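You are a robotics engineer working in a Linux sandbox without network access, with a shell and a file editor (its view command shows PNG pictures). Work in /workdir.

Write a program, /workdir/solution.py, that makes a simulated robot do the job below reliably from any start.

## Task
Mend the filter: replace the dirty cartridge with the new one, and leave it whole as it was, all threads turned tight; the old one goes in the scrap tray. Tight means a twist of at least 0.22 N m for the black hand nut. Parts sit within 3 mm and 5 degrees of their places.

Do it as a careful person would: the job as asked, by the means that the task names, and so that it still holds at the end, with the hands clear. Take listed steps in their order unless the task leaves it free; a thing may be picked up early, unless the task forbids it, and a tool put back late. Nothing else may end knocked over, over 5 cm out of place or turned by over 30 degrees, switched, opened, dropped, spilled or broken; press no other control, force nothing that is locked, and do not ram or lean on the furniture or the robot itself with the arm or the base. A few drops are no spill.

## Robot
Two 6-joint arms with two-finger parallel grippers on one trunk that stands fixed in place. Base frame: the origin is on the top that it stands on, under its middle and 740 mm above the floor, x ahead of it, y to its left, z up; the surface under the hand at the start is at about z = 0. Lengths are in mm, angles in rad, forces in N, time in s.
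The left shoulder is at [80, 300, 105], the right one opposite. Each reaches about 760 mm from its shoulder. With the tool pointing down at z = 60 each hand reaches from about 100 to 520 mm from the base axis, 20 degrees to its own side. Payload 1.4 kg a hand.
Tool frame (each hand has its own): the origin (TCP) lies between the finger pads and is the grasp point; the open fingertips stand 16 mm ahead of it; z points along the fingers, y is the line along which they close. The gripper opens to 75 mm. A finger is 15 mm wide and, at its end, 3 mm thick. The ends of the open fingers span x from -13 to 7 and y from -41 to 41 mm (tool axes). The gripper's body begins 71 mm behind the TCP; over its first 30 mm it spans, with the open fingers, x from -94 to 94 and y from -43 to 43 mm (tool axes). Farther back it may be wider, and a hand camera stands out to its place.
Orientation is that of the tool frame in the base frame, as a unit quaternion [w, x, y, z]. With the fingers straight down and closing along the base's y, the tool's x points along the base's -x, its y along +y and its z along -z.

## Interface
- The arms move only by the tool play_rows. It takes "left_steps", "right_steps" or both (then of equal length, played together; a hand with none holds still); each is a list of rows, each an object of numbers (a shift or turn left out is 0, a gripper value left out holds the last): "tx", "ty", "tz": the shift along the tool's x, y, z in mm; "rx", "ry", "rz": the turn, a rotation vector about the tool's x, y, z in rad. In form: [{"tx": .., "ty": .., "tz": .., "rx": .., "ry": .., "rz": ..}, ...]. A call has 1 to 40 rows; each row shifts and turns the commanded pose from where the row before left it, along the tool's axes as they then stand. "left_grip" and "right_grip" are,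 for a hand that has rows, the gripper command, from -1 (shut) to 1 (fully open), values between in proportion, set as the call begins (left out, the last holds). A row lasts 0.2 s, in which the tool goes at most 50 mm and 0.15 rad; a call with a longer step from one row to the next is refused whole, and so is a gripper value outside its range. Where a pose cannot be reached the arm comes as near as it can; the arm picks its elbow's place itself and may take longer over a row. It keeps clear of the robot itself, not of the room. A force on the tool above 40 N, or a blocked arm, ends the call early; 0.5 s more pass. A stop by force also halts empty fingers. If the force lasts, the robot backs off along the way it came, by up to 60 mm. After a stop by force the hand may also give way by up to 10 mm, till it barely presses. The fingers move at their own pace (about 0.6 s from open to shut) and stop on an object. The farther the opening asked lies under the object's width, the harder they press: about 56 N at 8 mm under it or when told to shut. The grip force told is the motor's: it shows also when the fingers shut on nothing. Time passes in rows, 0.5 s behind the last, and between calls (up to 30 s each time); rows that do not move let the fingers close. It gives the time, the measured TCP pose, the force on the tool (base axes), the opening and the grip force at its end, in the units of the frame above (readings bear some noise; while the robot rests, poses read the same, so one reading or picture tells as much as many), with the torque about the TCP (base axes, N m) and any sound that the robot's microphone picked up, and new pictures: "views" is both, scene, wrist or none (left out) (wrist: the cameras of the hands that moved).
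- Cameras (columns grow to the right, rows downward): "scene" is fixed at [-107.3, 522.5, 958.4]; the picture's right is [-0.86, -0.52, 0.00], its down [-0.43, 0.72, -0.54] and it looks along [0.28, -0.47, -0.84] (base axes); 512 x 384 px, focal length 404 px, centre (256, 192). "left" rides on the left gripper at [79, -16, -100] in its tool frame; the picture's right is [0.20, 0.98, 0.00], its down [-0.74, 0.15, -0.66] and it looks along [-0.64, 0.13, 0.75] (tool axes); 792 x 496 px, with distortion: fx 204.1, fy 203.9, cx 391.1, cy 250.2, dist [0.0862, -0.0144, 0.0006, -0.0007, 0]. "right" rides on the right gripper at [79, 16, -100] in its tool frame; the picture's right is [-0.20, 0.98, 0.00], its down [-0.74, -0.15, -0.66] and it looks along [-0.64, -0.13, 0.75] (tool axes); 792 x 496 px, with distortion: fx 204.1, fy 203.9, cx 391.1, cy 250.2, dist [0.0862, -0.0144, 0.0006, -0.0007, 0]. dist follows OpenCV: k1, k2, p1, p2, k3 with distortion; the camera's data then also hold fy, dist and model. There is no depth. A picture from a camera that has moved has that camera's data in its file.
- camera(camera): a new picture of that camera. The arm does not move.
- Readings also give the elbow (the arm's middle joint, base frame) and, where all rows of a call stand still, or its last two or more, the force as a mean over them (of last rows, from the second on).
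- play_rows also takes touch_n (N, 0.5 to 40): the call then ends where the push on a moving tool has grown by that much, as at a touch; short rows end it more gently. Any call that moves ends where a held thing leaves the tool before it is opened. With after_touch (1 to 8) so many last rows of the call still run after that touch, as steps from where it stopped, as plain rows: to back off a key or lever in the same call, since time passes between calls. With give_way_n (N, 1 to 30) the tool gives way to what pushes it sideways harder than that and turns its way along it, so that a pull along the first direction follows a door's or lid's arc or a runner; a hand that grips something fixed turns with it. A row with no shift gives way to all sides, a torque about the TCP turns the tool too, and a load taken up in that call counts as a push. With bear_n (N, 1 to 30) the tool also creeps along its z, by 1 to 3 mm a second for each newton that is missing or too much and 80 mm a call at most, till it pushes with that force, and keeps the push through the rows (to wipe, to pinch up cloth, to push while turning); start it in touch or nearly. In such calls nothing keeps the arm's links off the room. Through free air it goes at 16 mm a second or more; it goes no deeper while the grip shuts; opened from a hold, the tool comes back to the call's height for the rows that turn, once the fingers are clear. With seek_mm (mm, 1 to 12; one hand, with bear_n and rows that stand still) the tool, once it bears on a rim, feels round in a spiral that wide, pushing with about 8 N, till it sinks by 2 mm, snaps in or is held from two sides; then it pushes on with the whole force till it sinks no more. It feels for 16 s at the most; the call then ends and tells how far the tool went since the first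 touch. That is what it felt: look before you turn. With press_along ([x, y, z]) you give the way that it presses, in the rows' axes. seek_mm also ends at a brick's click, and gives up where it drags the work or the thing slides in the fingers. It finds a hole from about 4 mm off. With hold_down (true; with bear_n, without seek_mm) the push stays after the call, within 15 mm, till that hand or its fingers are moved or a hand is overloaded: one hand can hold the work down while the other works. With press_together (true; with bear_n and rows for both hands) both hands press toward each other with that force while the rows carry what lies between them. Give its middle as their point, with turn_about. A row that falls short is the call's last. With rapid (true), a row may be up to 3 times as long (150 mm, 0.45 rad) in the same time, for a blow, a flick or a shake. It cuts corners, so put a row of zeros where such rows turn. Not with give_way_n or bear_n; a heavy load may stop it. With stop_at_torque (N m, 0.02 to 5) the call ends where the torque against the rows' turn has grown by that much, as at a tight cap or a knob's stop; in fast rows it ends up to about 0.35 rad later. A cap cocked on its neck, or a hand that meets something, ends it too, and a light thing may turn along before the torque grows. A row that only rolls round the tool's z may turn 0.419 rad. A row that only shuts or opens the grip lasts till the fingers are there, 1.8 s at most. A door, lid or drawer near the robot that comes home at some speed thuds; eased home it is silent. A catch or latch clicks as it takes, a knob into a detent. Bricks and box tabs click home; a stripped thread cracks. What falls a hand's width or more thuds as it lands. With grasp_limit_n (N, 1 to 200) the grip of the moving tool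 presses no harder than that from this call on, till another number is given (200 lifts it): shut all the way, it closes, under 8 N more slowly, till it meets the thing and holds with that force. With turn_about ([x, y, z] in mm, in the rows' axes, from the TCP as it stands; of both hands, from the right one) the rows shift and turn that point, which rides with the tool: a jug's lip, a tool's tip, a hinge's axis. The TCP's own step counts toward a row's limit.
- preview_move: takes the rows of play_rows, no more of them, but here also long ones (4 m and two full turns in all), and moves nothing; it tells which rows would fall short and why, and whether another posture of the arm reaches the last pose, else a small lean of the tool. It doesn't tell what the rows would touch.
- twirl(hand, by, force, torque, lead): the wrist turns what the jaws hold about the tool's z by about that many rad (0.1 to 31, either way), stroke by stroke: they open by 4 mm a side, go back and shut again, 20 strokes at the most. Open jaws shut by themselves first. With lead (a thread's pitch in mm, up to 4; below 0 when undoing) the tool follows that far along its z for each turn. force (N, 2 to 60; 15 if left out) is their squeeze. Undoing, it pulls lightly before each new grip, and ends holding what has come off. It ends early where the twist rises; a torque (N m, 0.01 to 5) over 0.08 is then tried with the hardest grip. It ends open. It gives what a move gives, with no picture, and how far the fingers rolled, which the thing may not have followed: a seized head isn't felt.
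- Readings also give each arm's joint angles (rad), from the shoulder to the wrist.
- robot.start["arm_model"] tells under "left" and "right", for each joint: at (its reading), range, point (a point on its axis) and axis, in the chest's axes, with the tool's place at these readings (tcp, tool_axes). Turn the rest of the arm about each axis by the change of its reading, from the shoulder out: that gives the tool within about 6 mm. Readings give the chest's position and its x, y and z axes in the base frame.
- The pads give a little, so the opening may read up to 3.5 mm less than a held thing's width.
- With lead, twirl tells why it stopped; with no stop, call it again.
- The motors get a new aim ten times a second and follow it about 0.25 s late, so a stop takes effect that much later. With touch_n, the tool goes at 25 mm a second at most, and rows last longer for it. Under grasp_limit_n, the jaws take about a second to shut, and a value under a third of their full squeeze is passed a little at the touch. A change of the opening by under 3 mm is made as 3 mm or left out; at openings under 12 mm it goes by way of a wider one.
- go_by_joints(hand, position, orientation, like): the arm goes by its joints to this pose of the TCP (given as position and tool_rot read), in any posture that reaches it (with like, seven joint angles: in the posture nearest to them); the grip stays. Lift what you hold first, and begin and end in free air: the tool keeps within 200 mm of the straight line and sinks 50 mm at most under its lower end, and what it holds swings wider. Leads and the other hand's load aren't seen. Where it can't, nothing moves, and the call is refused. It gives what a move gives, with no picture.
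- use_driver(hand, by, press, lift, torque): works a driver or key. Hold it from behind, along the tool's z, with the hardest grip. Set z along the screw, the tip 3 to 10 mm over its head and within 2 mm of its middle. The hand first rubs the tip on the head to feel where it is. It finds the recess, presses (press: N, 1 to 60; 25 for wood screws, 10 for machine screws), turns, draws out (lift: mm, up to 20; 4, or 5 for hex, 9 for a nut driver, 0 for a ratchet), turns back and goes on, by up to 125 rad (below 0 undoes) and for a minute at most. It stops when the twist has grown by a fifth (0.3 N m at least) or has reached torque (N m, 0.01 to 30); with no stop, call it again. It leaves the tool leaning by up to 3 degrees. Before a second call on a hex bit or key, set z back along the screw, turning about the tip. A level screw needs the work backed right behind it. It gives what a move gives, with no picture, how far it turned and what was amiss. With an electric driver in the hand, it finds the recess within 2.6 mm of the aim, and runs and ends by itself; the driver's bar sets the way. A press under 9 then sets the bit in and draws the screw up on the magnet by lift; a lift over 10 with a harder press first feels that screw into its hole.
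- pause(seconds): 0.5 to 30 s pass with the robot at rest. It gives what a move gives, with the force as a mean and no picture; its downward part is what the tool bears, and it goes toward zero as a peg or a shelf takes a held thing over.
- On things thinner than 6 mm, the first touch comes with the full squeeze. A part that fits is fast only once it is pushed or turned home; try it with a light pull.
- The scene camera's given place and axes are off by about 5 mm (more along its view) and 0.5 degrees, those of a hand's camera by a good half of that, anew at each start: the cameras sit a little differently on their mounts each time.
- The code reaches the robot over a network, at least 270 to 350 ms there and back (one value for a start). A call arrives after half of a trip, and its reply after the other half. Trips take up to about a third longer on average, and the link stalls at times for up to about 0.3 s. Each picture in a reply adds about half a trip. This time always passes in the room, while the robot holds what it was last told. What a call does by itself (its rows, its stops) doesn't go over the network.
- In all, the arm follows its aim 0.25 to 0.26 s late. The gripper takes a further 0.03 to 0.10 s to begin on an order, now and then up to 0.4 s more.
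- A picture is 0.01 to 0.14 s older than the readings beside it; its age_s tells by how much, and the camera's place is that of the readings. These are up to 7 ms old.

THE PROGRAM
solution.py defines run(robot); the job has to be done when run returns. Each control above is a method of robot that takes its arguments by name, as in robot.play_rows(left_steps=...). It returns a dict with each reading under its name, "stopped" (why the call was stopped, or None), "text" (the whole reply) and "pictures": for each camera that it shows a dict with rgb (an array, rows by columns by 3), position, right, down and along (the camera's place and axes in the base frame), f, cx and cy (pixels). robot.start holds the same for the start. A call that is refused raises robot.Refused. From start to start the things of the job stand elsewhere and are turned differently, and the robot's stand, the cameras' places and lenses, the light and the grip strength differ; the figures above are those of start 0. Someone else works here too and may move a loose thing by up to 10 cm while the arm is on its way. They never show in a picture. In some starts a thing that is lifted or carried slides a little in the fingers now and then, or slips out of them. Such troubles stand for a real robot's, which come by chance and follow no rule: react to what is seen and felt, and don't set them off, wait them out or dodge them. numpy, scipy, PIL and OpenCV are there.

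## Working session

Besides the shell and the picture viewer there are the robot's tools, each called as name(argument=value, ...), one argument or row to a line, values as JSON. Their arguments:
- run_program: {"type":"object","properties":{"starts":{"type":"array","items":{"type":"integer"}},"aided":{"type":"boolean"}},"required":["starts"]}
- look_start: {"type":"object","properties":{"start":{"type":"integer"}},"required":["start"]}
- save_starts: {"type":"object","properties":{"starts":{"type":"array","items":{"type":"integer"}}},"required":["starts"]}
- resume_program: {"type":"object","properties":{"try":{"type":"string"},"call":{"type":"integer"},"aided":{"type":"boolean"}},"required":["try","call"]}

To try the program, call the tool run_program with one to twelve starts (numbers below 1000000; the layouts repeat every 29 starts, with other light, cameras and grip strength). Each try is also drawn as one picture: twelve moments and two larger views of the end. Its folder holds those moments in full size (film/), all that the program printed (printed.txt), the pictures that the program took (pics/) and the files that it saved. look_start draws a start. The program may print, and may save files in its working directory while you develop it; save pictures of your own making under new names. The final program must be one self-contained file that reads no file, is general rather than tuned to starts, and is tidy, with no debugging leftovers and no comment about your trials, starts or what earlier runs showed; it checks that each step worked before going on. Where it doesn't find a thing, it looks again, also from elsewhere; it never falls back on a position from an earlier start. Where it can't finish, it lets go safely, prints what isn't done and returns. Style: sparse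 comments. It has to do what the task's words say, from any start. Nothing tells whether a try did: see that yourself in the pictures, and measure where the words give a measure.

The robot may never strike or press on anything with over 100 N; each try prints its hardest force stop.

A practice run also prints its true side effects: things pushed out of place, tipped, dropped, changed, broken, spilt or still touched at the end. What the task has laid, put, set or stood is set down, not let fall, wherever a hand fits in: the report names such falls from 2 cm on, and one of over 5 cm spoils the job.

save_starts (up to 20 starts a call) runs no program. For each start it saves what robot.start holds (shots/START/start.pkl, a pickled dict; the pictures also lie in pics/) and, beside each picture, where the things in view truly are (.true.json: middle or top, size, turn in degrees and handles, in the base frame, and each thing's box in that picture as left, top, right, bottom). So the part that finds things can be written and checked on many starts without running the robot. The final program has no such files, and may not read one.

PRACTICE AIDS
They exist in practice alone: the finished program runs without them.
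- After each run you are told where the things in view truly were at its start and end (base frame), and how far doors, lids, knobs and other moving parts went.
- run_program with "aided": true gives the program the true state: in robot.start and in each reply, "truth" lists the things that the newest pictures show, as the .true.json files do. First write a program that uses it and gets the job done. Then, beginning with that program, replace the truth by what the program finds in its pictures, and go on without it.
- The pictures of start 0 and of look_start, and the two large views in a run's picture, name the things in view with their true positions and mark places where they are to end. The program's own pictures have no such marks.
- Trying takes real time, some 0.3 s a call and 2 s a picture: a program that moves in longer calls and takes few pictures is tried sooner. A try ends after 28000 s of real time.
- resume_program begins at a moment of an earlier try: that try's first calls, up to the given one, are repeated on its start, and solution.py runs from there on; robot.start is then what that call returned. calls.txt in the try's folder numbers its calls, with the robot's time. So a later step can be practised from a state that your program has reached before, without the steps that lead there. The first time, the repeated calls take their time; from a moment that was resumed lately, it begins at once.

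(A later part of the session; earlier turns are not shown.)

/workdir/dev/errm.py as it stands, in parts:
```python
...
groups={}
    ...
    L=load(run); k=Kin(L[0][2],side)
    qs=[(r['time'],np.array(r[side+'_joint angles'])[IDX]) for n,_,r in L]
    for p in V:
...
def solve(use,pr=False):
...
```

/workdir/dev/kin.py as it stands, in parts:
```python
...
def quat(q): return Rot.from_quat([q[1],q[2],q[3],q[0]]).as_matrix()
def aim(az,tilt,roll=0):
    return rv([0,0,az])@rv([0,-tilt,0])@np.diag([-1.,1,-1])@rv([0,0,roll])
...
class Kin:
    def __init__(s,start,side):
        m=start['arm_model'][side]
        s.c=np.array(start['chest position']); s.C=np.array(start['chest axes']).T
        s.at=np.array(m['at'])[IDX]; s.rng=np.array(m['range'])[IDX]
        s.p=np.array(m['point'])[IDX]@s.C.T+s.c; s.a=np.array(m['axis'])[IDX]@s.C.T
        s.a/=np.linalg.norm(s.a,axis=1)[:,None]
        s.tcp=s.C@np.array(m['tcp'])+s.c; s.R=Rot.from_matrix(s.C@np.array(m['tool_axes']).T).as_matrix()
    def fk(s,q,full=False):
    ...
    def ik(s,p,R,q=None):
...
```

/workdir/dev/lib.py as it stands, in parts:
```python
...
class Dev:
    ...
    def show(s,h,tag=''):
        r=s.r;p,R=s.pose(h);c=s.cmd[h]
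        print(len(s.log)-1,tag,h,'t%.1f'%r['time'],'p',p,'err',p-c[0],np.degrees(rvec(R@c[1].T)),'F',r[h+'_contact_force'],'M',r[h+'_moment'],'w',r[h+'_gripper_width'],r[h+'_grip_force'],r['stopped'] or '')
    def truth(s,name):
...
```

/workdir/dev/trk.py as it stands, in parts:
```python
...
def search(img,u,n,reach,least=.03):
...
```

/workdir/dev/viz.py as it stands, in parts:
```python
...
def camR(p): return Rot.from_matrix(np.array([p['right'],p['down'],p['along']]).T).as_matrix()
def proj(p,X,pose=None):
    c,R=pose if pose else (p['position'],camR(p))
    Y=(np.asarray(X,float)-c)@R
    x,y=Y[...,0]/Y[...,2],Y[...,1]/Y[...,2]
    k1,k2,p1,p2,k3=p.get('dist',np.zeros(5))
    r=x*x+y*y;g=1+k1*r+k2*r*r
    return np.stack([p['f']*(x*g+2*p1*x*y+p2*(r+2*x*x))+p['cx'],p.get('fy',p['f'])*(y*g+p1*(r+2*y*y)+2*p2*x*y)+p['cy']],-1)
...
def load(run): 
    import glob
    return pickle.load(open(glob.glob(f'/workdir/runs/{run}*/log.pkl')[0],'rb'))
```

```bash
cd /workdir/dev && cat >> errm.py <<'EOF'
EOF
cat > fing.py <<'EOF'
from trk import *
import json
MOUNT={('004_start0','right'):([3.46,.08,3.01],[.28,.52,.38]),('004_start0','left'):([2.3,2.06,-3.06],[.09,-.19,-.09]),('004_start5','right'):([-4.96,-.71,-1.17],[.23,-.14,.09]),('004_start5','left'):([3.18,.41,-6.27],[.09,-.3,-.14]),('004_start10','left'):([2.43,-1.77,-.21],[.21,0,.31]),('004_start17','right'):([-.47,-3.91,2.98],[-.02,-.41,-.2]),('004_start17','left'):([3.91,-.12,-3.86],[-.16,.18,-.12])}
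V=[]
nom={'left':[],'right':[]}
for i in range(40):
    r=pickle.load(open(f'../shots/{i}/start.pkl','rb'))
    for side in ('left','right'):
        p=r['pictures'][side]; Rt=quat(r[side+'_tool_rot'])
        nom[side].append(np.r_[Rt.T@(p['position']-r[side+'_position']),Rot.from_matrix(Rt.T@camR(p)).as_rotvec()])
        p['side']=side;p['prior']=(np.zeros(6),np.r_[[3]*3,[.005]*3]);p['name']=i; V.append(p)
for s in nom: print(s,np.mean(nom[s],0).round(4).tolist(),np.std(nom[s],0), [(p['f'],p['cx'],p['cy']) for p in V[:6] if p['side']==s]); nom[s]=np.mean(nom[s],0)
for (run,side),(t,w) in MOUNT.items():
    P=[r['pictures'][side] for n,k,r in load(run)[1:] if side in r.get('pictures',{})]
    p=dict(P[0]); p['rgb']=np.median([x['rgb'] for x in P],0); p['side']=side;p['prior']=(np.r_[t,np.radians(w)],np.r_[.5,.5,1,[.002]*3]);p['name']=run; V.append(p)
def pose(p,x): n=nom[p['side']]; return n[:3]+x[:3],rv(n[3:])@rv(x[3:])
p=[p for p in V if p['name']=='004_start10'][0]
def back(u,ax,val):
    return least_squares(lambda x:np.r_[proj(p,x,pose(p,p['prior'][0]))-.5-u,x[ax]-val],[0,0,0.]).x
F=np.array([[back((313,330),1,-37.5),back((335,227),1,-37.5),back((335.3,216.5),1,-37.5),back((332,214),0,6.5),back((311.3,238.3),0,6.5),back((221.5,304.5),0,6.5)],
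 [back((434.6,335),1,37.5),back((441.3,246.5),1,37.5),back((447,234.8),1,37.5),back((450.8,235),0,6.5),back((469,264.5),0,6.5),back((524.5,325),0,6.5)]])
F0=F.copy();print(F)
S=np.array([(f,j,t) for f in (0,1) for j,n in enumerate((14,4,2,8,12)) for t in (np.arange(n)+.5)/n]);fi,ji=S[:,0].astype(int),S[:,1].astype(int)
def P3(p,F,dt=0):
    X=F[fi,ji]+(F[fi,ji+1]-F[fi,ji])*(S[:,2:]+dt)
    return X*[1,1 if p['side']=='left' else -1,1]
for p in V: p['x']=p['prior'][0].copy(); p['D']=-p['rgb'][...,:2].mean(2).astype(np.float32)/150
def res(p,x,F): return (((proj(p,P3(p,F),pose(p,x))-.5-p['e'])*p['n']).sum(1))[p['ok']]
for reach in (10,6,3,2,2,2):
    for p in V:
        u=proj(p,P3(p,F),pose(p,p['x']))-.5;t=proj(p,P3(p,F,.01),pose(p,p['x']))-.5-u
        n=np.c_[t[:,1],-t[:,0]]/np.linalg.norm(t,axis=1)[:,None]*np.where(fi==0,-1,1)[:,None]*(1 if p['side']=='left' else -1)
        p['e'],p['ok'],_=search(p['D'],u,n,reach,.08);p['n']=n
        p['x']=least_squares(lambda x:np.r_[res(p,x,F),(x-p['prior'][0])/p['prior'][1]*.5],p['x'],x_scale=p['prior'][1],loss='cauchy',f_scale=.5 if reach<6 else 2).x
    if reach>3: continue
    H=np.eye(36)*.05;b=H@(F-F0).ravel()
    for p in V:
        r=res(p,p['x'],F);w=1/(1+(r/.4)**2)/4
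        Jg=np.array([(res(p,p['x'],F+np.eye(36)[i].reshape(F.shape)*.01)-r)/.01 for i in range(36)]).T
        Jp=np.array([(res(p,p['x']+np.eye(6)[i]*1e-4,F)-r)/1e-4 for i in range(6)]).T
        Q=np.diag((.25/p['prior'][1])**2);Hp=np.linalg.inv(Jp.T@(Jp*w[:,None])+Q);B=Jg.T@(Jp*w[:,None]);g=Jp.T@(w*r)+Q@(p['x']-p['prior'][0])
        H+=Jg.T@(Jg*w[:,None])-B@Hp@B.T;b+=Jg.T@(w*r)-B@Hp@g;p['t']=(Hp,B,g)
    dx=-np.linalg.solve(H,b);F=F+dx.reshape(F.shape)
    for p in V: Hp,B,g=p['t'];p['x']=p['x']-Hp@(g+B.T@dx)
    print(np.percentile([np.median(abs(res(p,p['x'],F))) for p in V],[50,90,100]),min(p['ok'].sum() for p in V))
print(F.round(1).tolist())
for s in nom:
    X=np.array([p['x'] for p in V[:80] if p['side']==s]);print(s,X.mean(0),X.std(0),np.degrees(X.std(0)[3:]))
for p in V[80:]: print(p['name'],p['side'],p['x'][:3],p['x'][:3]-p['prior'][0][:3],np.degrees(p['x'][3:]-p['prior'][0][3:]))
for p in V[:80]:
    if p['name'] in (0,5,10,17): print(p['name'],p['side'],p['x'][:3],np.degrees(p['x'][3:]))
EOF
time python3 fing.py
```

```text
left [78.5605, -16.446, -100.1862, -0.6001, -0.4878, 1.3043] [0.54 0.44 0.13 0.   0.   0.  ] [(204.1, 391.1, 250.2), (204.1, 391.1, 250.2), (204.1, 391.1, 250.2)]
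right [78.4381, 16.4915, -100.5718, -0.5147, -0.6327, 1.6892] [0.6  0.63 0.22 0.   0.   0.  ] [(204.1, 391.1, 250.2), (204.1, 391.1, 250.2), (204.1, 391.1, 250.2)]
[[[-29.79 -37.5  -44.22]
  [  1.4  -37.5    7.52]
  [  9.18 -37.5    7.62]
  [  6.5  -40.68  13.83]
  [  6.5  -45.89 -12.81]
  [  6.5  -63.56 -55.56]]

 [[-44.41  37.5  -32.79]
  [ -5.6   37.5   13.98]
  [  5.27  37.5   13.89]
  [  6.5   39.43  12.53]
  [  6.5   43.92 -15.07]
  [  6.5   58.69 -50.44]]]
[0.08 0.11 0.18] 66
[0.07 0.1  0.15] 65
[0.07 0.1  0.16] 64
[0.07 0.1  0.16] 65
[[[-34.4, -37.5, -41.2], [-2.8, -36.8, 7.0], [9.7, -36.9, 7.9], [7.9, -40.1, 12.1], [8.5, -44.7, -15.5], [8.3, -62.1, -56.3]], [[-44.6, 37.9, -32.6], [-6.4, 36.9, 13.8], [5.5, 36.9, 14.4], [7.2, 38.7, 12.9], [7.8, 43.0, -14.3], [7.6, 58.4, -50.7]]]
left [-0.08 -0.08 -0.06  0.   -0.   -0.  ] [2.35 2.11 2.65 0.   0.   0.  ] [0.12 0.1  0.15]
right [ 0.29  0.24  0.27  0.   -0.   -0.  ] [2.64 1.62 2.19 0.   0.   0.  ] [0.13 0.1  0.17]
004_start0 right [3.18 0.53 0.64] [-0.28  0.45 -2.37] [-0.14 -0.1  -0.4 ]
004_start0 left [ 1.9   1.71 -2.88] [-0.4  -0.35  0.18] [-0.04 -0.03  0.06]
004_start5 right [-3.99 -0.15 -0.35] [0.97 0.56 0.82] [-0.04 -0.03 -0.33]
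004_start5 left [ 3.11  0.76 -5.97] [-0.07  0.35  0.3 ] [ 0.03 -0.04 -0.23]
004_start10 left [ 2.13 -1.35  0.87] [-0.3   0.42  1.08] [-0.06 -0.01 -0.22]
004_start17 right [-0.24 -4.37  2.65] [ 0.23 -0.46 -0.33] [0.04 0.07 0.33]
004_start17 left [ 3.7   0.03 -3.67] [-0.21  0.15  0.19] [-0.01 -0.01 -0.05]
0 left [ 1.81  1.19 -2.77] [ 0.01 -0.   -0.07]
0 right [2.99 1.39 0.73] [ 0.11  0.05 -0.06]
5 left [ 3.09  0.52 -5.89] [ 0.09 -0.26 -0.46]
5 right [-3.67 -0.48 -0.3 ] [ 0.05 -0.02 -0.33]
10 left [ 2.18 -1.61  1.29] [-0.01  0.06 -0.06]
10 right [ 3.31  1.38 -3.28] [-0.05 -0.11  0.07]
17 left [ 3.7   0.38 -3.64] [-0.13  0.05 -0.12]
17 right [ 0.03 -5.12  2.47] [-0.    0.    0.12]
real	0m7.258s
user	0m6.321s
sys	0m0.569s
```

```bash
cd /workdir/dev && python3 - <<'EOF'
s=open('fing.py').read()
s=s.replace("F0=F.copy();print(F)","F=np.array([(-40,37.3,-37),(-6,37.2,14),(5.5,37.2,14.4),(7.2,39.2,13),(8,44,-15),(8,55,-40.)]);F0=F.copy()")
s=s.replace("X=F[fi,ji]+(F[fi,ji+1]-F[fi,ji])*(S[:,2:]+dt)","F=np.array([F*[1,-1,1],F]);X=F[fi,ji]+(F[fi,ji+1]-F[fi,ji])*(S[:,2:]+dt)")
s=s.replace("36","18").replace("H=np.eye(18)*.05","H=np.diag(np.where(np.arange(18)==1,50,np.where(np.isin(np.arange(18),(4,7)),20,.05)))")
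open('fing2.py','w').write(s)
EOF
python3 fing2.py; python3 -c "
from viz import *
L=load('004_start5')
for n,k,r in L[1:12]:
    if 'right' in r.get('pictures',{}):
        p=r['pictures']['right']; Rt=quat(r['right_tool_rot']); print(Rt.T@(p['position']-r['right_position']),np.degrees(Rot.from_matrix(Rt.T@camR(p)).as_rotvec()),p['age_s'])
"
```

```text
left [78.5605, -16.446, -100.1862, -0.6001, -0.4878, 1.3043] [0.54 0.44 0.13 0.   0.   0.  ] [(204.1, 391.1, 250.2), (204.1, 391.1, 250.2), (204.1, 391.1, 250.2)]
right [78.4381, 16.4915, -100.5718, -0.5147, -0.6327, 1.6892] [0.6  0.63 0.22 0.   0.   0.  ] [(204.1, 391.1, 250.2), (204.1, 391.1, 250.2), (204.1, 391.1, 250.2)]
[0.08 0.11 0.15] 63
[0.07 0.09 0.16] 61
[0.07 0.09 0.15] 62
[0.07 0.09 0.16] 62
[[-40.4, 37.5, -33.9], [-5.4, 36.8, 11.8], [6.2, 37.1, 13.3], [7.7, 39.2, 12.2], [8.3, 43.7, -15.2], [9.0, 53.8, -40.8]]
left [-0.1   0.93 -0.02  0.   -0.   -0.  ] [2.31 2.09 2.71 0.   0.   0.  ] [0.11 0.09 0.14]
right [ 0.28 -0.8   0.27  0.   -0.    0.  ] [2.61 1.59 2.25 0.   0.   0.  ] [0.12 0.09 0.17]
004_start0 right [ 3.09 -0.36  0.57] [-0.37 -0.44 -2.44] [-0.09 -0.12 -0.19]
004_start0 left [ 1.79  2.55 -2.67] [-0.51  0.49  0.39] [-0.03  0.03 -0.11]
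004_start5 right [-4.05 -1.02 -0.33] [ 0.91 -0.31  0.84] [-0.   -0.08 -0.11]
004_start5 left [ 3.02  1.56 -5.81] [-0.16  1.15  0.46] [ 0.04  0.02 -0.37]
004_start10 left [ 2.09 -0.48  0.66] [-0.34  1.29  0.87] [-0.02  0.02 -0.37]
004_start17 right [-0.45 -5.24  3.11] [ 0.02 -1.33  0.13] [ 0.06 -0.01  0.44]
004_start17 left [ 3.63  0.86 -3.64] [-0.28  0.98  0.22] [ 0.01  0.04 -0.22]
0 left [ 1.7   2.16 -2.57] [ 0.04 -0.01 -0.27]
0 right [2.9  0.26 0.56] [0.21 0.12 0.15]
5 left [ 2.96  1.42 -5.72] [ 0.13 -0.24 -0.67]
5 right [-3.66 -1.41 -0.11] [ 0.02 -0.04 -0.08]
10 left [ 2.21 -0.52  1.05] [ 0.04 -0.02 -0.28]
10 right [ 3.22  0.15 -3.58] [0.06 0.01 0.31]
17 left [ 3.62  1.37 -3.6 ] [-0.1   0.03 -0.34]
17 right [-0.26 -6.05  3.12] [ 0.03 -0.05  0.27]
[ 78.86  16.58 -99.02] [-29.6  -36.36  96.78] 0.108
[ 78.84  16.23 -99.4 ] [-29.62 -36.25  96.76] 0.102
[ 78.69  17.21 -99.69] [-29.5  -36.19  96.73] 0.097
[ 79.96  17.45 -99.52] [-29.62 -36.21  96.83] 0.083
[ 78.55  16.36 -99.51] [-29.53 -36.24  96.73] 0.082
[ 78.86  15.68 -99.49] [-29.59 -36.27  96.73] 0.107
[ 79.32  15.64 -99.55] [-29.48 -36.31  96.69] 0.103
[ 78.63  16.55 -99.34] [-29.49 -36.26  96.79] 0.111
[ 78.99  16.01 -99.35] [-29.6  -36.24  96.79] 0.107
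```

```bash
cd /workdir/dev && python3 - <<'EOF'
s=open('fing.py').read()
s=s.replace("F0=F.copy();print(F)","F=np.array([(-40,37.5,-34),(-5.8,37.2,13.5),(6,37.2,14),(7.5,39.2,12.8),(8,43.7,-15),(8.5,54,-40.)]);F=np.array([F*[1,-1,1],F]);F0=F.copy()")
s=s.replace("H=np.eye(36)*.05","H=np.eye(36)*.5")
open('fing2.py','w').write(s)
EOF
python3 fing2.py | sed -n 6,17p
cat > errm2.py <<'EOF'
import errm
from errm import *
for mode in ('cam','tcp','fk','avg'):
    for key,V in groups.items():
        for p in V:
            p.setdefault('pos0',p['position']);p.setdefault('Rc0',p['Rc'])
            p['Rt']=quat(p['r'][p['side']+'_tool_rot'])
        m=np.mean([p['f0'][1].T@(p['pos0']-p['f0'][0]) for p in V],0); Rm=Rot.from_matrix([p['f0'][1].T@p['Rc0'] for p in V]).mean().as_matrix()
        if mode=='cam': print(key,m,np.std([p['f0'][1].T@(p['pos0']-p['f0'][0]) for p in V],0),np.std([p['f0'][0]-p['pt'] for p in V],0),np.mean([p['f0'][0]-p['pt'] for p in V],0),Rot.from_matrix(Rm).as_rotvec().round(4).tolist())
        for p in V:
            p.pop('J',None)
            p['position'],p['Rc']=dict(cam=(p['pos0'],p['Rc0']),tcp=(p['pt']+p['Rt']@m,p['Rt']@Rm),fk=(p['f0'][0]+p['f0'][1]@m,p['f0'][1]@Rm),avg=((p['f0'][0]+p['f0'][1]@m+p['pos0'])/2,p['Rc0']))[mode]
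    print(mode); solve(np.isin(np.arange(18),[1,2,3,12,13,14,15,16,17]))
EOF
python3 errm2.py
```

```text
[0.07 0.09 0.12] 62
[[[-40.0, -38.2, -34.0], [-6.6, -37.1, 12.9], [6.1, -37.4, 14.0], [7.6, -39.6, 12.8], [8.3, -44.1, -14.9], [8.8, -54.2, -39.9]], [[-40.3, 37.0, -33.8], [-6.0, 37.3, 13.3], [5.9, 37.2, 13.9], [7.5, 39.2, 12.8], [8.2, 43.4, -14.7], [8.4, 53.8, -40.1]]]
left [ 0.04  0.58  0.1   0.   -0.   -0.  ] [2.32 2.11 2.72 0.   0.   0.  ] [0.11 0.09 0.14]
right [ 0.42 -0.44  0.4   0.   -0.   -0.  ] [2.63 1.6  2.25 0.   0.   0.  ] [0.12 0.09 0.17]
004_start0 right [ 3.23 -0.05  0.69] [-0.23 -0.13 -2.32] [-0.11 -0.14 -0.34]
004_start0 left [ 1.93  2.25 -2.58] [-0.37  0.19  0.48] [-0.04  0.04  0.05]
004_start5 right [-3.92 -0.71 -0.25] [ 1.04 -0.    0.92] [-0.02 -0.09 -0.28]
004_start5 left [ 3.18  1.25 -5.74] [-0.    0.84  0.53] [ 0.02  0.03 -0.21]
004_start10 left [ 2.22 -0.79  0.82] [-0.21  0.98  1.03] [-0.03  0.04 -0.22]
004_start17 right [-0.31 -4.95  3.23] [ 0.16 -1.04  0.25] [ 0.03 -0.02  0.27]
004_start17 left [ 3.77  0.56 -3.52] [-0.14  0.68  0.34] [ 0.    0.05 -0.07]
0 left [ 1.87  1.83 -2.48] [ 0.01  0.03 -0.06]
('004_start0', 'right') [  78.6    15.51 -100.69] [0.46 0.35 0.2 ] [0.17 0.26 0.27] [-0.02  0.06 -0.  ] [-0.5168, -0.6335, 1.6888]
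('004_start0', 'left') [  78.11  -16.76 -100.  ] [0.27 0.33 0.2 ] [0.24 0.22 0.34] [ 0.03  0.15 -0.04] [-0.6007, -0.4864, 1.3045]
('004_start5', 'right') [ 78.59  16.56 -99.31] [0.42 0.46 0.25] [0.25 0.26 0.28] [ 0.05 -0.35 -0.03] [-0.5166, -0.6322, 1.6892]
('004_start5', 'left') [  78.7   -15.76 -100.18] [0.26 0.2  0.2 ] [0.21 0.2  0.27] [ 0.04 -0.29  0.05] [-0.5996, -0.4867, 1.3035]
('004_start10', 'right') [  78.87   16.94 -100.73] [0.41 0.27 0.17] [0.24 0.19 0.2 ] [ 0.13  0.15 -0.04] [-0.5159, -0.6323, 1.6911]
('004_start10', 'left') [  79.05  -16.23 -100.37] [0.21 0.24 0.22] [0.2  0.29 0.28] [ 0.02  0.03 -0.02] [-0.5982, -0.487, 1.3044]
('004_start17', 'right') [  78.73   15.52 -100.61] [0.39 0.29 0.23] [0.24 0.18 0.28] [-0.03 -0.01  0.06] [-0.5141, -0.6323, 1.6902]
('004_start17', 'left') [  78.24  -16.84 -100.15] [0.32 0.29 0.18] [0.18 0.22 0.19] [ 0.1   0.   -0.11] [-0.5995, -0.4891, 1.3035]
cam
chi 65.2 rms [0.66 0.47 0.5  0.21 0.16] 90% [1.15 1.17 1.36 0.39 0.4 ] 
  gl [[0.0, 0.02, 0.02, 0.17, 0.0, 0.0], [0.0, 0.0, -0.0, 0.0, 0.0, 0.0], [-0.06, -0.05, -0.01, -0.0, -0.03, -0.0]]
tcp
chi 69.6 rms [0.69 0.45 0.54 0.21 0.18] 90% [1.15 1.21 1.27 0.42 0.47] 
  gl [[0.0, 0.01, 0.02, 0.16, 0.0, -0.0], [0.0, 0.0, -0.0, 0.0, 0.0, -0.0], [-0.06, -0.05, -0.01, 0.0, -0.02, 0.0]]
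fk
chi 103.2 rms [0.71 0.54 0.54 0.22 0.16] 90% [1.23 1.2  1.39 0.41 0.47] 
  gl [[0.0, 0.02, 0.01, 0.16, 0.0, -0.0], [0.0, 0.0, -0.0, 0.0, 0.0, -0.0], [-0.06, -0.07, -0.03, -0.02, -0.03, -0.01]]
avg
chi 65.3 rms [0.66 0.48 0.53 0.21 0.16] 90% [1.15 1.07 1.37 0.4  0.42] 
  gl [[0.0, 0.02, 0.03, 0.17, 0.0, -0.0], [0.0, 0.0, -0.0, 0.0, 0.0, -0.0], [-0.06, -0.06, -0.01, -0.01, -0.03, -0.0]]
```

```bash
cd /workdir/dev
python3 -c "
from kin import *
s=pickle.load(open('../shots/0/start.pkl','rb'))
k=Kin(s,'right')
for z in (163,178):
 for tilt in (10,15,20,25):
  row=[]
  for r in (235,280,320,350,400):
    az=1.0; q=None; best=0; mm=9
    for da in np.arange(0,2.4,.1):
      q,e,m=k.ik(np.array([60+r*np.cos(az),-300+r*np.sin(az),z]),aim(az+da,np.radians(tilt)),q)
      if e<.5 and m.min()>0.07: best=da
      else: break
    row.append((r,round(float(best),1)))
  print(z,tilt,row)
"
```

```text
163 10 [(235, 1.4), (280, 1.4), (320, 1.3), (350, 1.1), (400, 0.0)]
163 15 [(235, 1.4), (280, 1.4), (320, 1.4), (350, 1.3), (400, 0.9)]
163 20 [(235, 1.4), (280, 1.4), (320, 1.4), (350, 1.3), (400, 1.1)]
163 25 [(235, 1.3), (280, 1.4), (320, 1.4), (350, 1.3), (400, 1.2)]
178 10 [(235, 1.0), (280, 1.1), (320, 0.9), (350, 0.6), (400, 0.0)]
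178 15 [(235, 1.2), (280, 1.2), (320, 1.1), (350, 1.0), (400, 0.6)]
178 20 [(235, 1.2), (280, 1.2), (320, 1.2), (350, 1.1), (400, 0.9)]
178 25 [(235, 1.2), (280, 1.3), (320, 1.2), (350, 1.2), (400, 1.1)]
```

```bash
cd /workdir/dev && df -h /workdir | tail -1 && cat > core.py <<'EOF'
import cv2
import numpy as np
from scipy.ndimage import map_coordinates
from scipy.spatial.transform import Rotation

SIDES = ("left", "right")
UP = np.array([0.0, 0.0, 1.0])
inv = np.linalg.inv
norm = np.linalg.norm
rad = np.radians


class Trouble(Exception):
    pass


# ---------------------------------------------------------------- geometry

def frame(shift=(0, 0, 0), turn=(0, 0, 0)):
    pose = np.eye(4)
    pose[:3, :3] = cv2.Rodrigues(np.array(turn, float))[0]
    pose[:3, 3] = shift
    return pose


def turn_of(pose):
    return Rotation.from_matrix(pose[:3, :3]).as_rotvec()


def apply(pose, points):
    return np.asarray(points, float) @ pose[:3, :3].T + pose[:3, 3]


def spin(point, angle):
    """A turn about the vertical through point."""
    return frame(point, UP * angle) @ frame(-np.asarray(point, float))


def raised(pose, height):
    return frame(UP * height) @ pose


def aim(point, heading, tilt):
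    """Tool pose with the fingers down, leaning toward heading."""
    return frame(point, UP * heading) @ frame(turn=(0, np.pi - tilt, 0))


def wrap(angle):
    return (angle + np.pi) % (2 * np.pi) - np.pi


def ring(radius, height, count=24):
    a = np.linspace(0, 2 * np.pi, count, endpoint=False)
    return np.c_[radius * np.cos(a), radius * np.sin(a), np.full(count, height)]


def outline(profile, eye, step):
    """Points, outward normals and tangents on the silhouette of a convex turned solid."""
    corners = np.array([(0, profile[0][1]), *profile, (0, profile[-1][1])], float)
    sides = np.diff(corners, axis=0)
    lengths = norm(sides, axis=1)
    sides /= lengths[:, None]
    faces = np.c_[sides[:, 1], -sides[:, 0]]
    away, toward = max(np.hypot(*eye[:2]), 1e-6), np.arctan2(eye[1], eye[0])
    rows = []
    for j in range(1, len(corners) - 1):
        r, z = corners[j]
        a = np.linspace(0, 2 * np.pi, max(16, int(2 * np.pi * r / step)), endpoint=False)
        seen = [f[0] * (away * np.cos(a - toward) - r) + f[1] * (eye[2] - z) > 0 for f in faces[j - 1:j + 1]]
        rows += [(b, r, z, *(faces[j - 1] + faces[j]), 0, 0, 1) for b in a[seen[0] != seen[1]]]
        if j < len(corners) - 2:
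            k = (r - faces[j, 1] * (eye[2] - z) / faces[j, 0]) / away
            if abs(k) < 1:
                rows += [(toward + s * np.arccos(k), *(corners[j] + sides[j] * t), *faces[j], *sides[j], 0)
                         for s in (-1, 1) for t in np.arange(step / 2, lengths[j] - 1, step)]
    a, r, z, nr, nz, tr, tz, ta = np.array(rows).reshape(-1, 8).T
    c, s = np.cos(a), np.sin(a)
    return np.c_[r * c, r * s, z], np.c_[nr * c, nr * s, nz], np.c_[tr * c - ta * s, tr * s + ta * c, tz]


def crosses(points, ways, profile, margin):
    """Which of the rays from points along ways pass through a turned solid."""
    r, z = np.array(profile, float).T
    ways = ways / norm(ways, axis=1)[:, None]
    path = points[:, None] + ways[:, None] * np.r_[1:30:1.5, 30:260:4][:, None]
    radius = np.interp(path[..., 2], np.r_[z[0] - margin, z, z[-1] + margin], np.r_[r[0], r, r[-1]] + margin, -1, -1)
    return (np.hypot(path[..., 0], path[..., 1]) < radius).any(1)


# ---------------------------------------------------------------- the parts, as (radius, height) profiles

class Solid:
    """A convex piece of a part; shade names the colour cue that marks its outline, if any."""

    def __init__(self, profile, shade=None, clear=False):
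        self.profile, self.shade, self.clear = profile, shade, clear


class Thing:
    def __init__(self, name, *solids):
        self.name, self.solids = name, solids
        self.pose = None
        self.hand = None
        self.on = None


# the rim of a finger as the left hand's camera sees it, fully open
FINGER = np.array([(-40, 37.5, -34), (-6.3, 37.2, 13.1), (6, 37.3, 14), (7.5, 39.4, 12.8), (8.2, 43.7, -14.8), (8.6, 54, -40)])
FINGER_ROOT = np.array([(-55, 37.5, -72), (-55, 66, -72), (10, 66, -72), (10, 37.5, -72)])
OPEN = 75.0


def finger(points, sign, opening):
    return (points - (0, (OPEN - opening) / 2, 0)) * (1, sign, 1)


# ---------------------------------------------------------------- pictures

class View:
    def __init__(self, picture):
        self.picture = picture
        self.pose = np.eye(4)
        self.pose[:3, :3] = Rotation.from_matrix(np.array([picture[k] for k in ("right", "down", "along")]).T).as_matrix()
        self.pose[:3, 3] = picture["position"]
        self.focal = np.array([picture["f"], picture.get("fy", picture["f"])])
        self.centre = np.array([picture["cx"], picture["cy"]]) - 0.5
        self.lens = picture.get("dist", np.zeros(5))
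        rgb = picture["rgb"].astype(np.float32)
        self.blocked = np.zeros(rgb.shape[:2], np.uint8)
        r, g, b = rgb.transpose(2, 0, 1)
        warm = (r + g) / 2
        wood = (b < 0.72 * warm) & (b > 0.25 * warm) & (g > 0.75 * r) & (g < 1.1 * r) & (warm > 60)
        self.wood = np.median(rgb[wood], axis=0) if wood.sum() > 500 else np.array([175.0, 155.0, 85.0])
        light = self.wood[:2].mean()
        self.shades = {"pale": (b - warm * self.wood[2] / light) / light * 2,
                       "blue": (b - r) / light,
                       "dark": -rgb.max(2) / light,
                       "finger": -warm / light}

    def project(self, points, pose=None):
        local = apply(inv(self.pose if pose is None else pose), points)
        depth = np.maximum(local[..., 2], 0.35 * norm(local, axis=-1))
        x, y = local[..., 0] / depth, local[..., 1] / depth
        k1, k2, p1, p2 = self.lens[:4]
        rr = np.minimum(x * x + y * y, 4.5)
        gain = 1 + k1 * rr + k2 * rr * rr
        pixels = np.stack([x * gain + 2 * p1 * x * y + p2 * (rr + 2 * x * x),
                           y * gain + p1 * (rr + 2 * y * y) + 2 * p2 * x * y], -1) * self.focal + self.centre
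        return np.where((depth > local[..., 2])[..., None], -99.0, pixels)

    def sample(self, image, pixels, order=1):
        return map_coordinates(image, [pixels[..., 1], pixels[..., 0]], order=order, mode="nearest")

    def inside(self, pixels):
        return ((pixels > 3) & (pixels < np.array(self.blocked.shape[::-1]) - 4)).all(-1)

    def shows(self, pixels):
        return self.inside(pixels) & (self.sample(self.blocked, pixels, 0) == 0)

    def across(self, points, outward, along, pose=None):
        """Pixels of outline points and the unit directions out of the outline."""
        pixels = self.project(points, pose)
        run, out = (self.project(points + 0.1 * d, pose) - pixels for d in (along, outward))
        normal = run[:, ::-1] * (1, -1) / (norm(run, axis=1)[:, None] + 1e-12)
        return pixels, normal * np.sign((normal * out).sum(1))[:, None]

    def edges(self, shade, pixels, normal, reach, least=0.05):
        """The strongest fall of a colour cue near each pixel, and whether there is one."""
        steps = np.arange(-reach - 1.5, reach + 1.6, 0.5)
        line = pixels[:, None] + normal[:, None] * steps[:, None]
        aside = (normal[:, ::-1] * (1, -1))[:, None]
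        values = sum(self.sample(self.shades[shade], line + k * aside) for k in (-1, 0, 1)) / 3
        fall, steps = values[:, :-4] - values[:, 4:], steps[2:-2]
        best = np.clip((fall * np.exp(-0.5 * (steps / reach) ** 2)).argmax(1), 1, len(steps) - 2)
        rows = np.arange(len(pixels))
        for _ in range(2):
            best = np.clip(best + np.argmax([fall[rows, best + k] for k in (-1, 0, 1)], 0) - 1, 1, len(steps) - 2)
        before, peak, after = (fall[rows, best + k] for k in (-1, 0, 1))
        shift = steps[best] + 0.25 * (before - after) / np.minimum(before - 2 * peak + after, -1e-9)
        found = (peak > least) & (peak >= before) & (peak >= after)
        return pixels + normal * np.where(found, shift, 0)[:, None], found


# ---------------------------------------------------------------- arms

class Arm:
    JOINTS = [0, 1, 3, 4, 5, 6]

    def __init__(self, start, side):
        model = start["arm_model"][side]
        chest = np.eye(4)
        chest[:3, :3], chest[:3, 3] = np.array(start["chest axes"]).T, start["chest position"]
        self.side = side
        self.zero, self.limits = np.array(model["at"])[self.JOINTS], np.array(model["range"])[self.JOINTS]
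        self.points = apply(chest, np.array(model["point"])[self.JOINTS])
        self.axes = np.array(model["axis"])[self.JOINTS] @ chest[:3, :3].T
        self.axes /= norm(self.axes, axis=1)[:, None]
        self.tool = chest @ frame(model["tcp"], turn_of(np.array(model["tool_axes"]).T))
        self.foot = self.points[0] * (1, 1, 0)
        self.read(start)
        self.ordered = self.reading
        self.mount = inv(self.reading) @ View(start["pictures"][side]).pose
        # six joint offsets, then the shift and turn of the camera on its mount
        self.errors = np.zeros(12)

    def read(self, reply):
        def get(name):
            return np.array(reply[f"{self.side}_{name}"], float)
        self.reading = frame(get("position"), Rotation.from_quat(np.roll(get("tool_rot"), -1)).as_rotvec())
        self.joints = get("joint angles")[self.JOINTS]
        self.force, self.moment = get("contact_force"), get("moment")
        self.opening = float(get("gripper_width"))

    def chain(self, joints):
        links = [np.eye(4)]
        for point, axis, angle in zip(self.points, self.axes, joints - self.zero):
            links.append(links[-1] @ frame(point, axis * angle) @ frame(-point))
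        return links

    def forward(self, joints):
        return self.chain(joints)[-1] @ self.tool

    def solve(self, pose, joints=None):
        """Motor angles that truly bring the tool to pose, and their least room to a limit."""
        if joints is None:
            side = self.axes[0, 2]
            joints = np.array([side * self.bearing(pose[:3, 3]), 0.1, 1.7, 1.1, np.pi / 2, 0])
        for _ in range(40):
            links = self.chain(joints + self.errors[:6])
            tool = links[-1] @ self.tool
            miss = np.r_[pose[:3, 3] - tool[:3, 3], 200 * turn_of(pose @ tool.T * 1.0 if False else pose[:3, :3] @ tool[:3, :3].T)]
            if np.abs(miss).max() < 0.01:
                return joints, np.minimum(joints - self.limits[:, 0], self.limits[:, 1] - joints).min()
            axes = np.array([link[:3, :3] @ a for link, a in zip(links, self.axes)])
            levers = np.array([tool[:3, 3] - apply(link, p) for link, p in zip(links, self.points)])
            slope = np.vstack([np.cross(axes, levers).T, 200 * axes.T])
            step = np.linalg.solve(slope.T @ slope + 10 * np.eye(6), slope.T @ miss)
            joints = joints + step * min(1, 0.4 / np.abs(step).max())
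        return joints, -1.0

    def correct(self, pose, errors=None):
        """Where the tool truly is when the motors put it at pose, in the present posture."""
        errors = self.errors if errors is None else errors
        return self.forward(self.joints + errors[:6]) @ inv(self.forward(self.joints)) @ pose

    @property
    def pose(self):
        return self.correct(self.reading)

    def lens_pose(self, errors):
        return frame(errors[6:9]) @ self.mount @ frame(turn=errors[9:12])

    def bearing(self, point):
        return np.arctan2(point[1] - self.foot[1], point[0] - self.foot[0])

    def distance(self, point):
        return np.hypot(point[0] - self.foot[0], point[1] - self.foot[1])
EOF
sed -i 's/turn_of(pose @ tool.T \* 1.0 if False else pose\[:3, :3\] @ tool\[:3, :3\].T)/turn_of(pose[:3, :3] @ tool[:3, :3].T)/' core.py
cat > harness.py <<'EOF'
import pickle, cv2, numpy as np, glob, traceback
np.set_printoptions(precision=2,suppress=True,linewidth=170)
def pack(r):
    r=dict(r); r['pictures']={c:{**p,'rgb':cv2.imencode('.png',p['rgb'])[1]} for c,p in (r.get('pictures') or {}).items()}; return r
def unpack(r):
    r=dict(r); r['pictures']={c:{**p,'rgb':cv2.imdecode(p['rgb'],1)} for c,p in r['pictures'].items()}; return r
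def getlog(run):
    out=[]
    with open(glob.glob(f'/workdir/runs/{run}*/log.pk')[0],'rb') as f:
        while True:
            try: out.append(pickle.load(f))
            except EOFError: return out
class End(BaseException): pass
class Rec:
    """logs calls; with `old` (a log) the first calls are answered from it"""
    def __init__(s,robot,old=None,upto=None):
        s.robot=robot; s.old=old[:None if upto is None else upto+1] if old else None; s.n=0
        s.start=unpack(old[0][2]) if old else robot.start
        s.Refused=robot.Refused if robot else type('Refused',(Exception,),{})
        s.f=open('log.pk','wb') if robot else None
        s.last=s.start; s.truths={}; s.put('start',{},s.start)
    def put(s,name,k,r):
        s.last=r
        for t in r.get('truth') or []: s.truths[t['name']]=t
        if s.f: pickle.dump((name,k,pack(r)),s.f); s.f.flush()
    def __getattr__(s,name):
        def call(**k):
            s.n+=1
            if s.old and s.n<len(s.old):
                if s.old[s.n][0]!=name: print('REPLAY MISMATCH',s.n,name,s.old[s.n][0]); raise End
                r=unpack(s.old[s.n][2]); k=s.old[s.n][1]
            elif s.robot is None: raise End
            else: r=getattr(s.robot,name)(**k)
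            s.put(name,k,r); return r
        return call
EOF
```

```text
/dev/vda        252G  2.0G   80G   3% /
```

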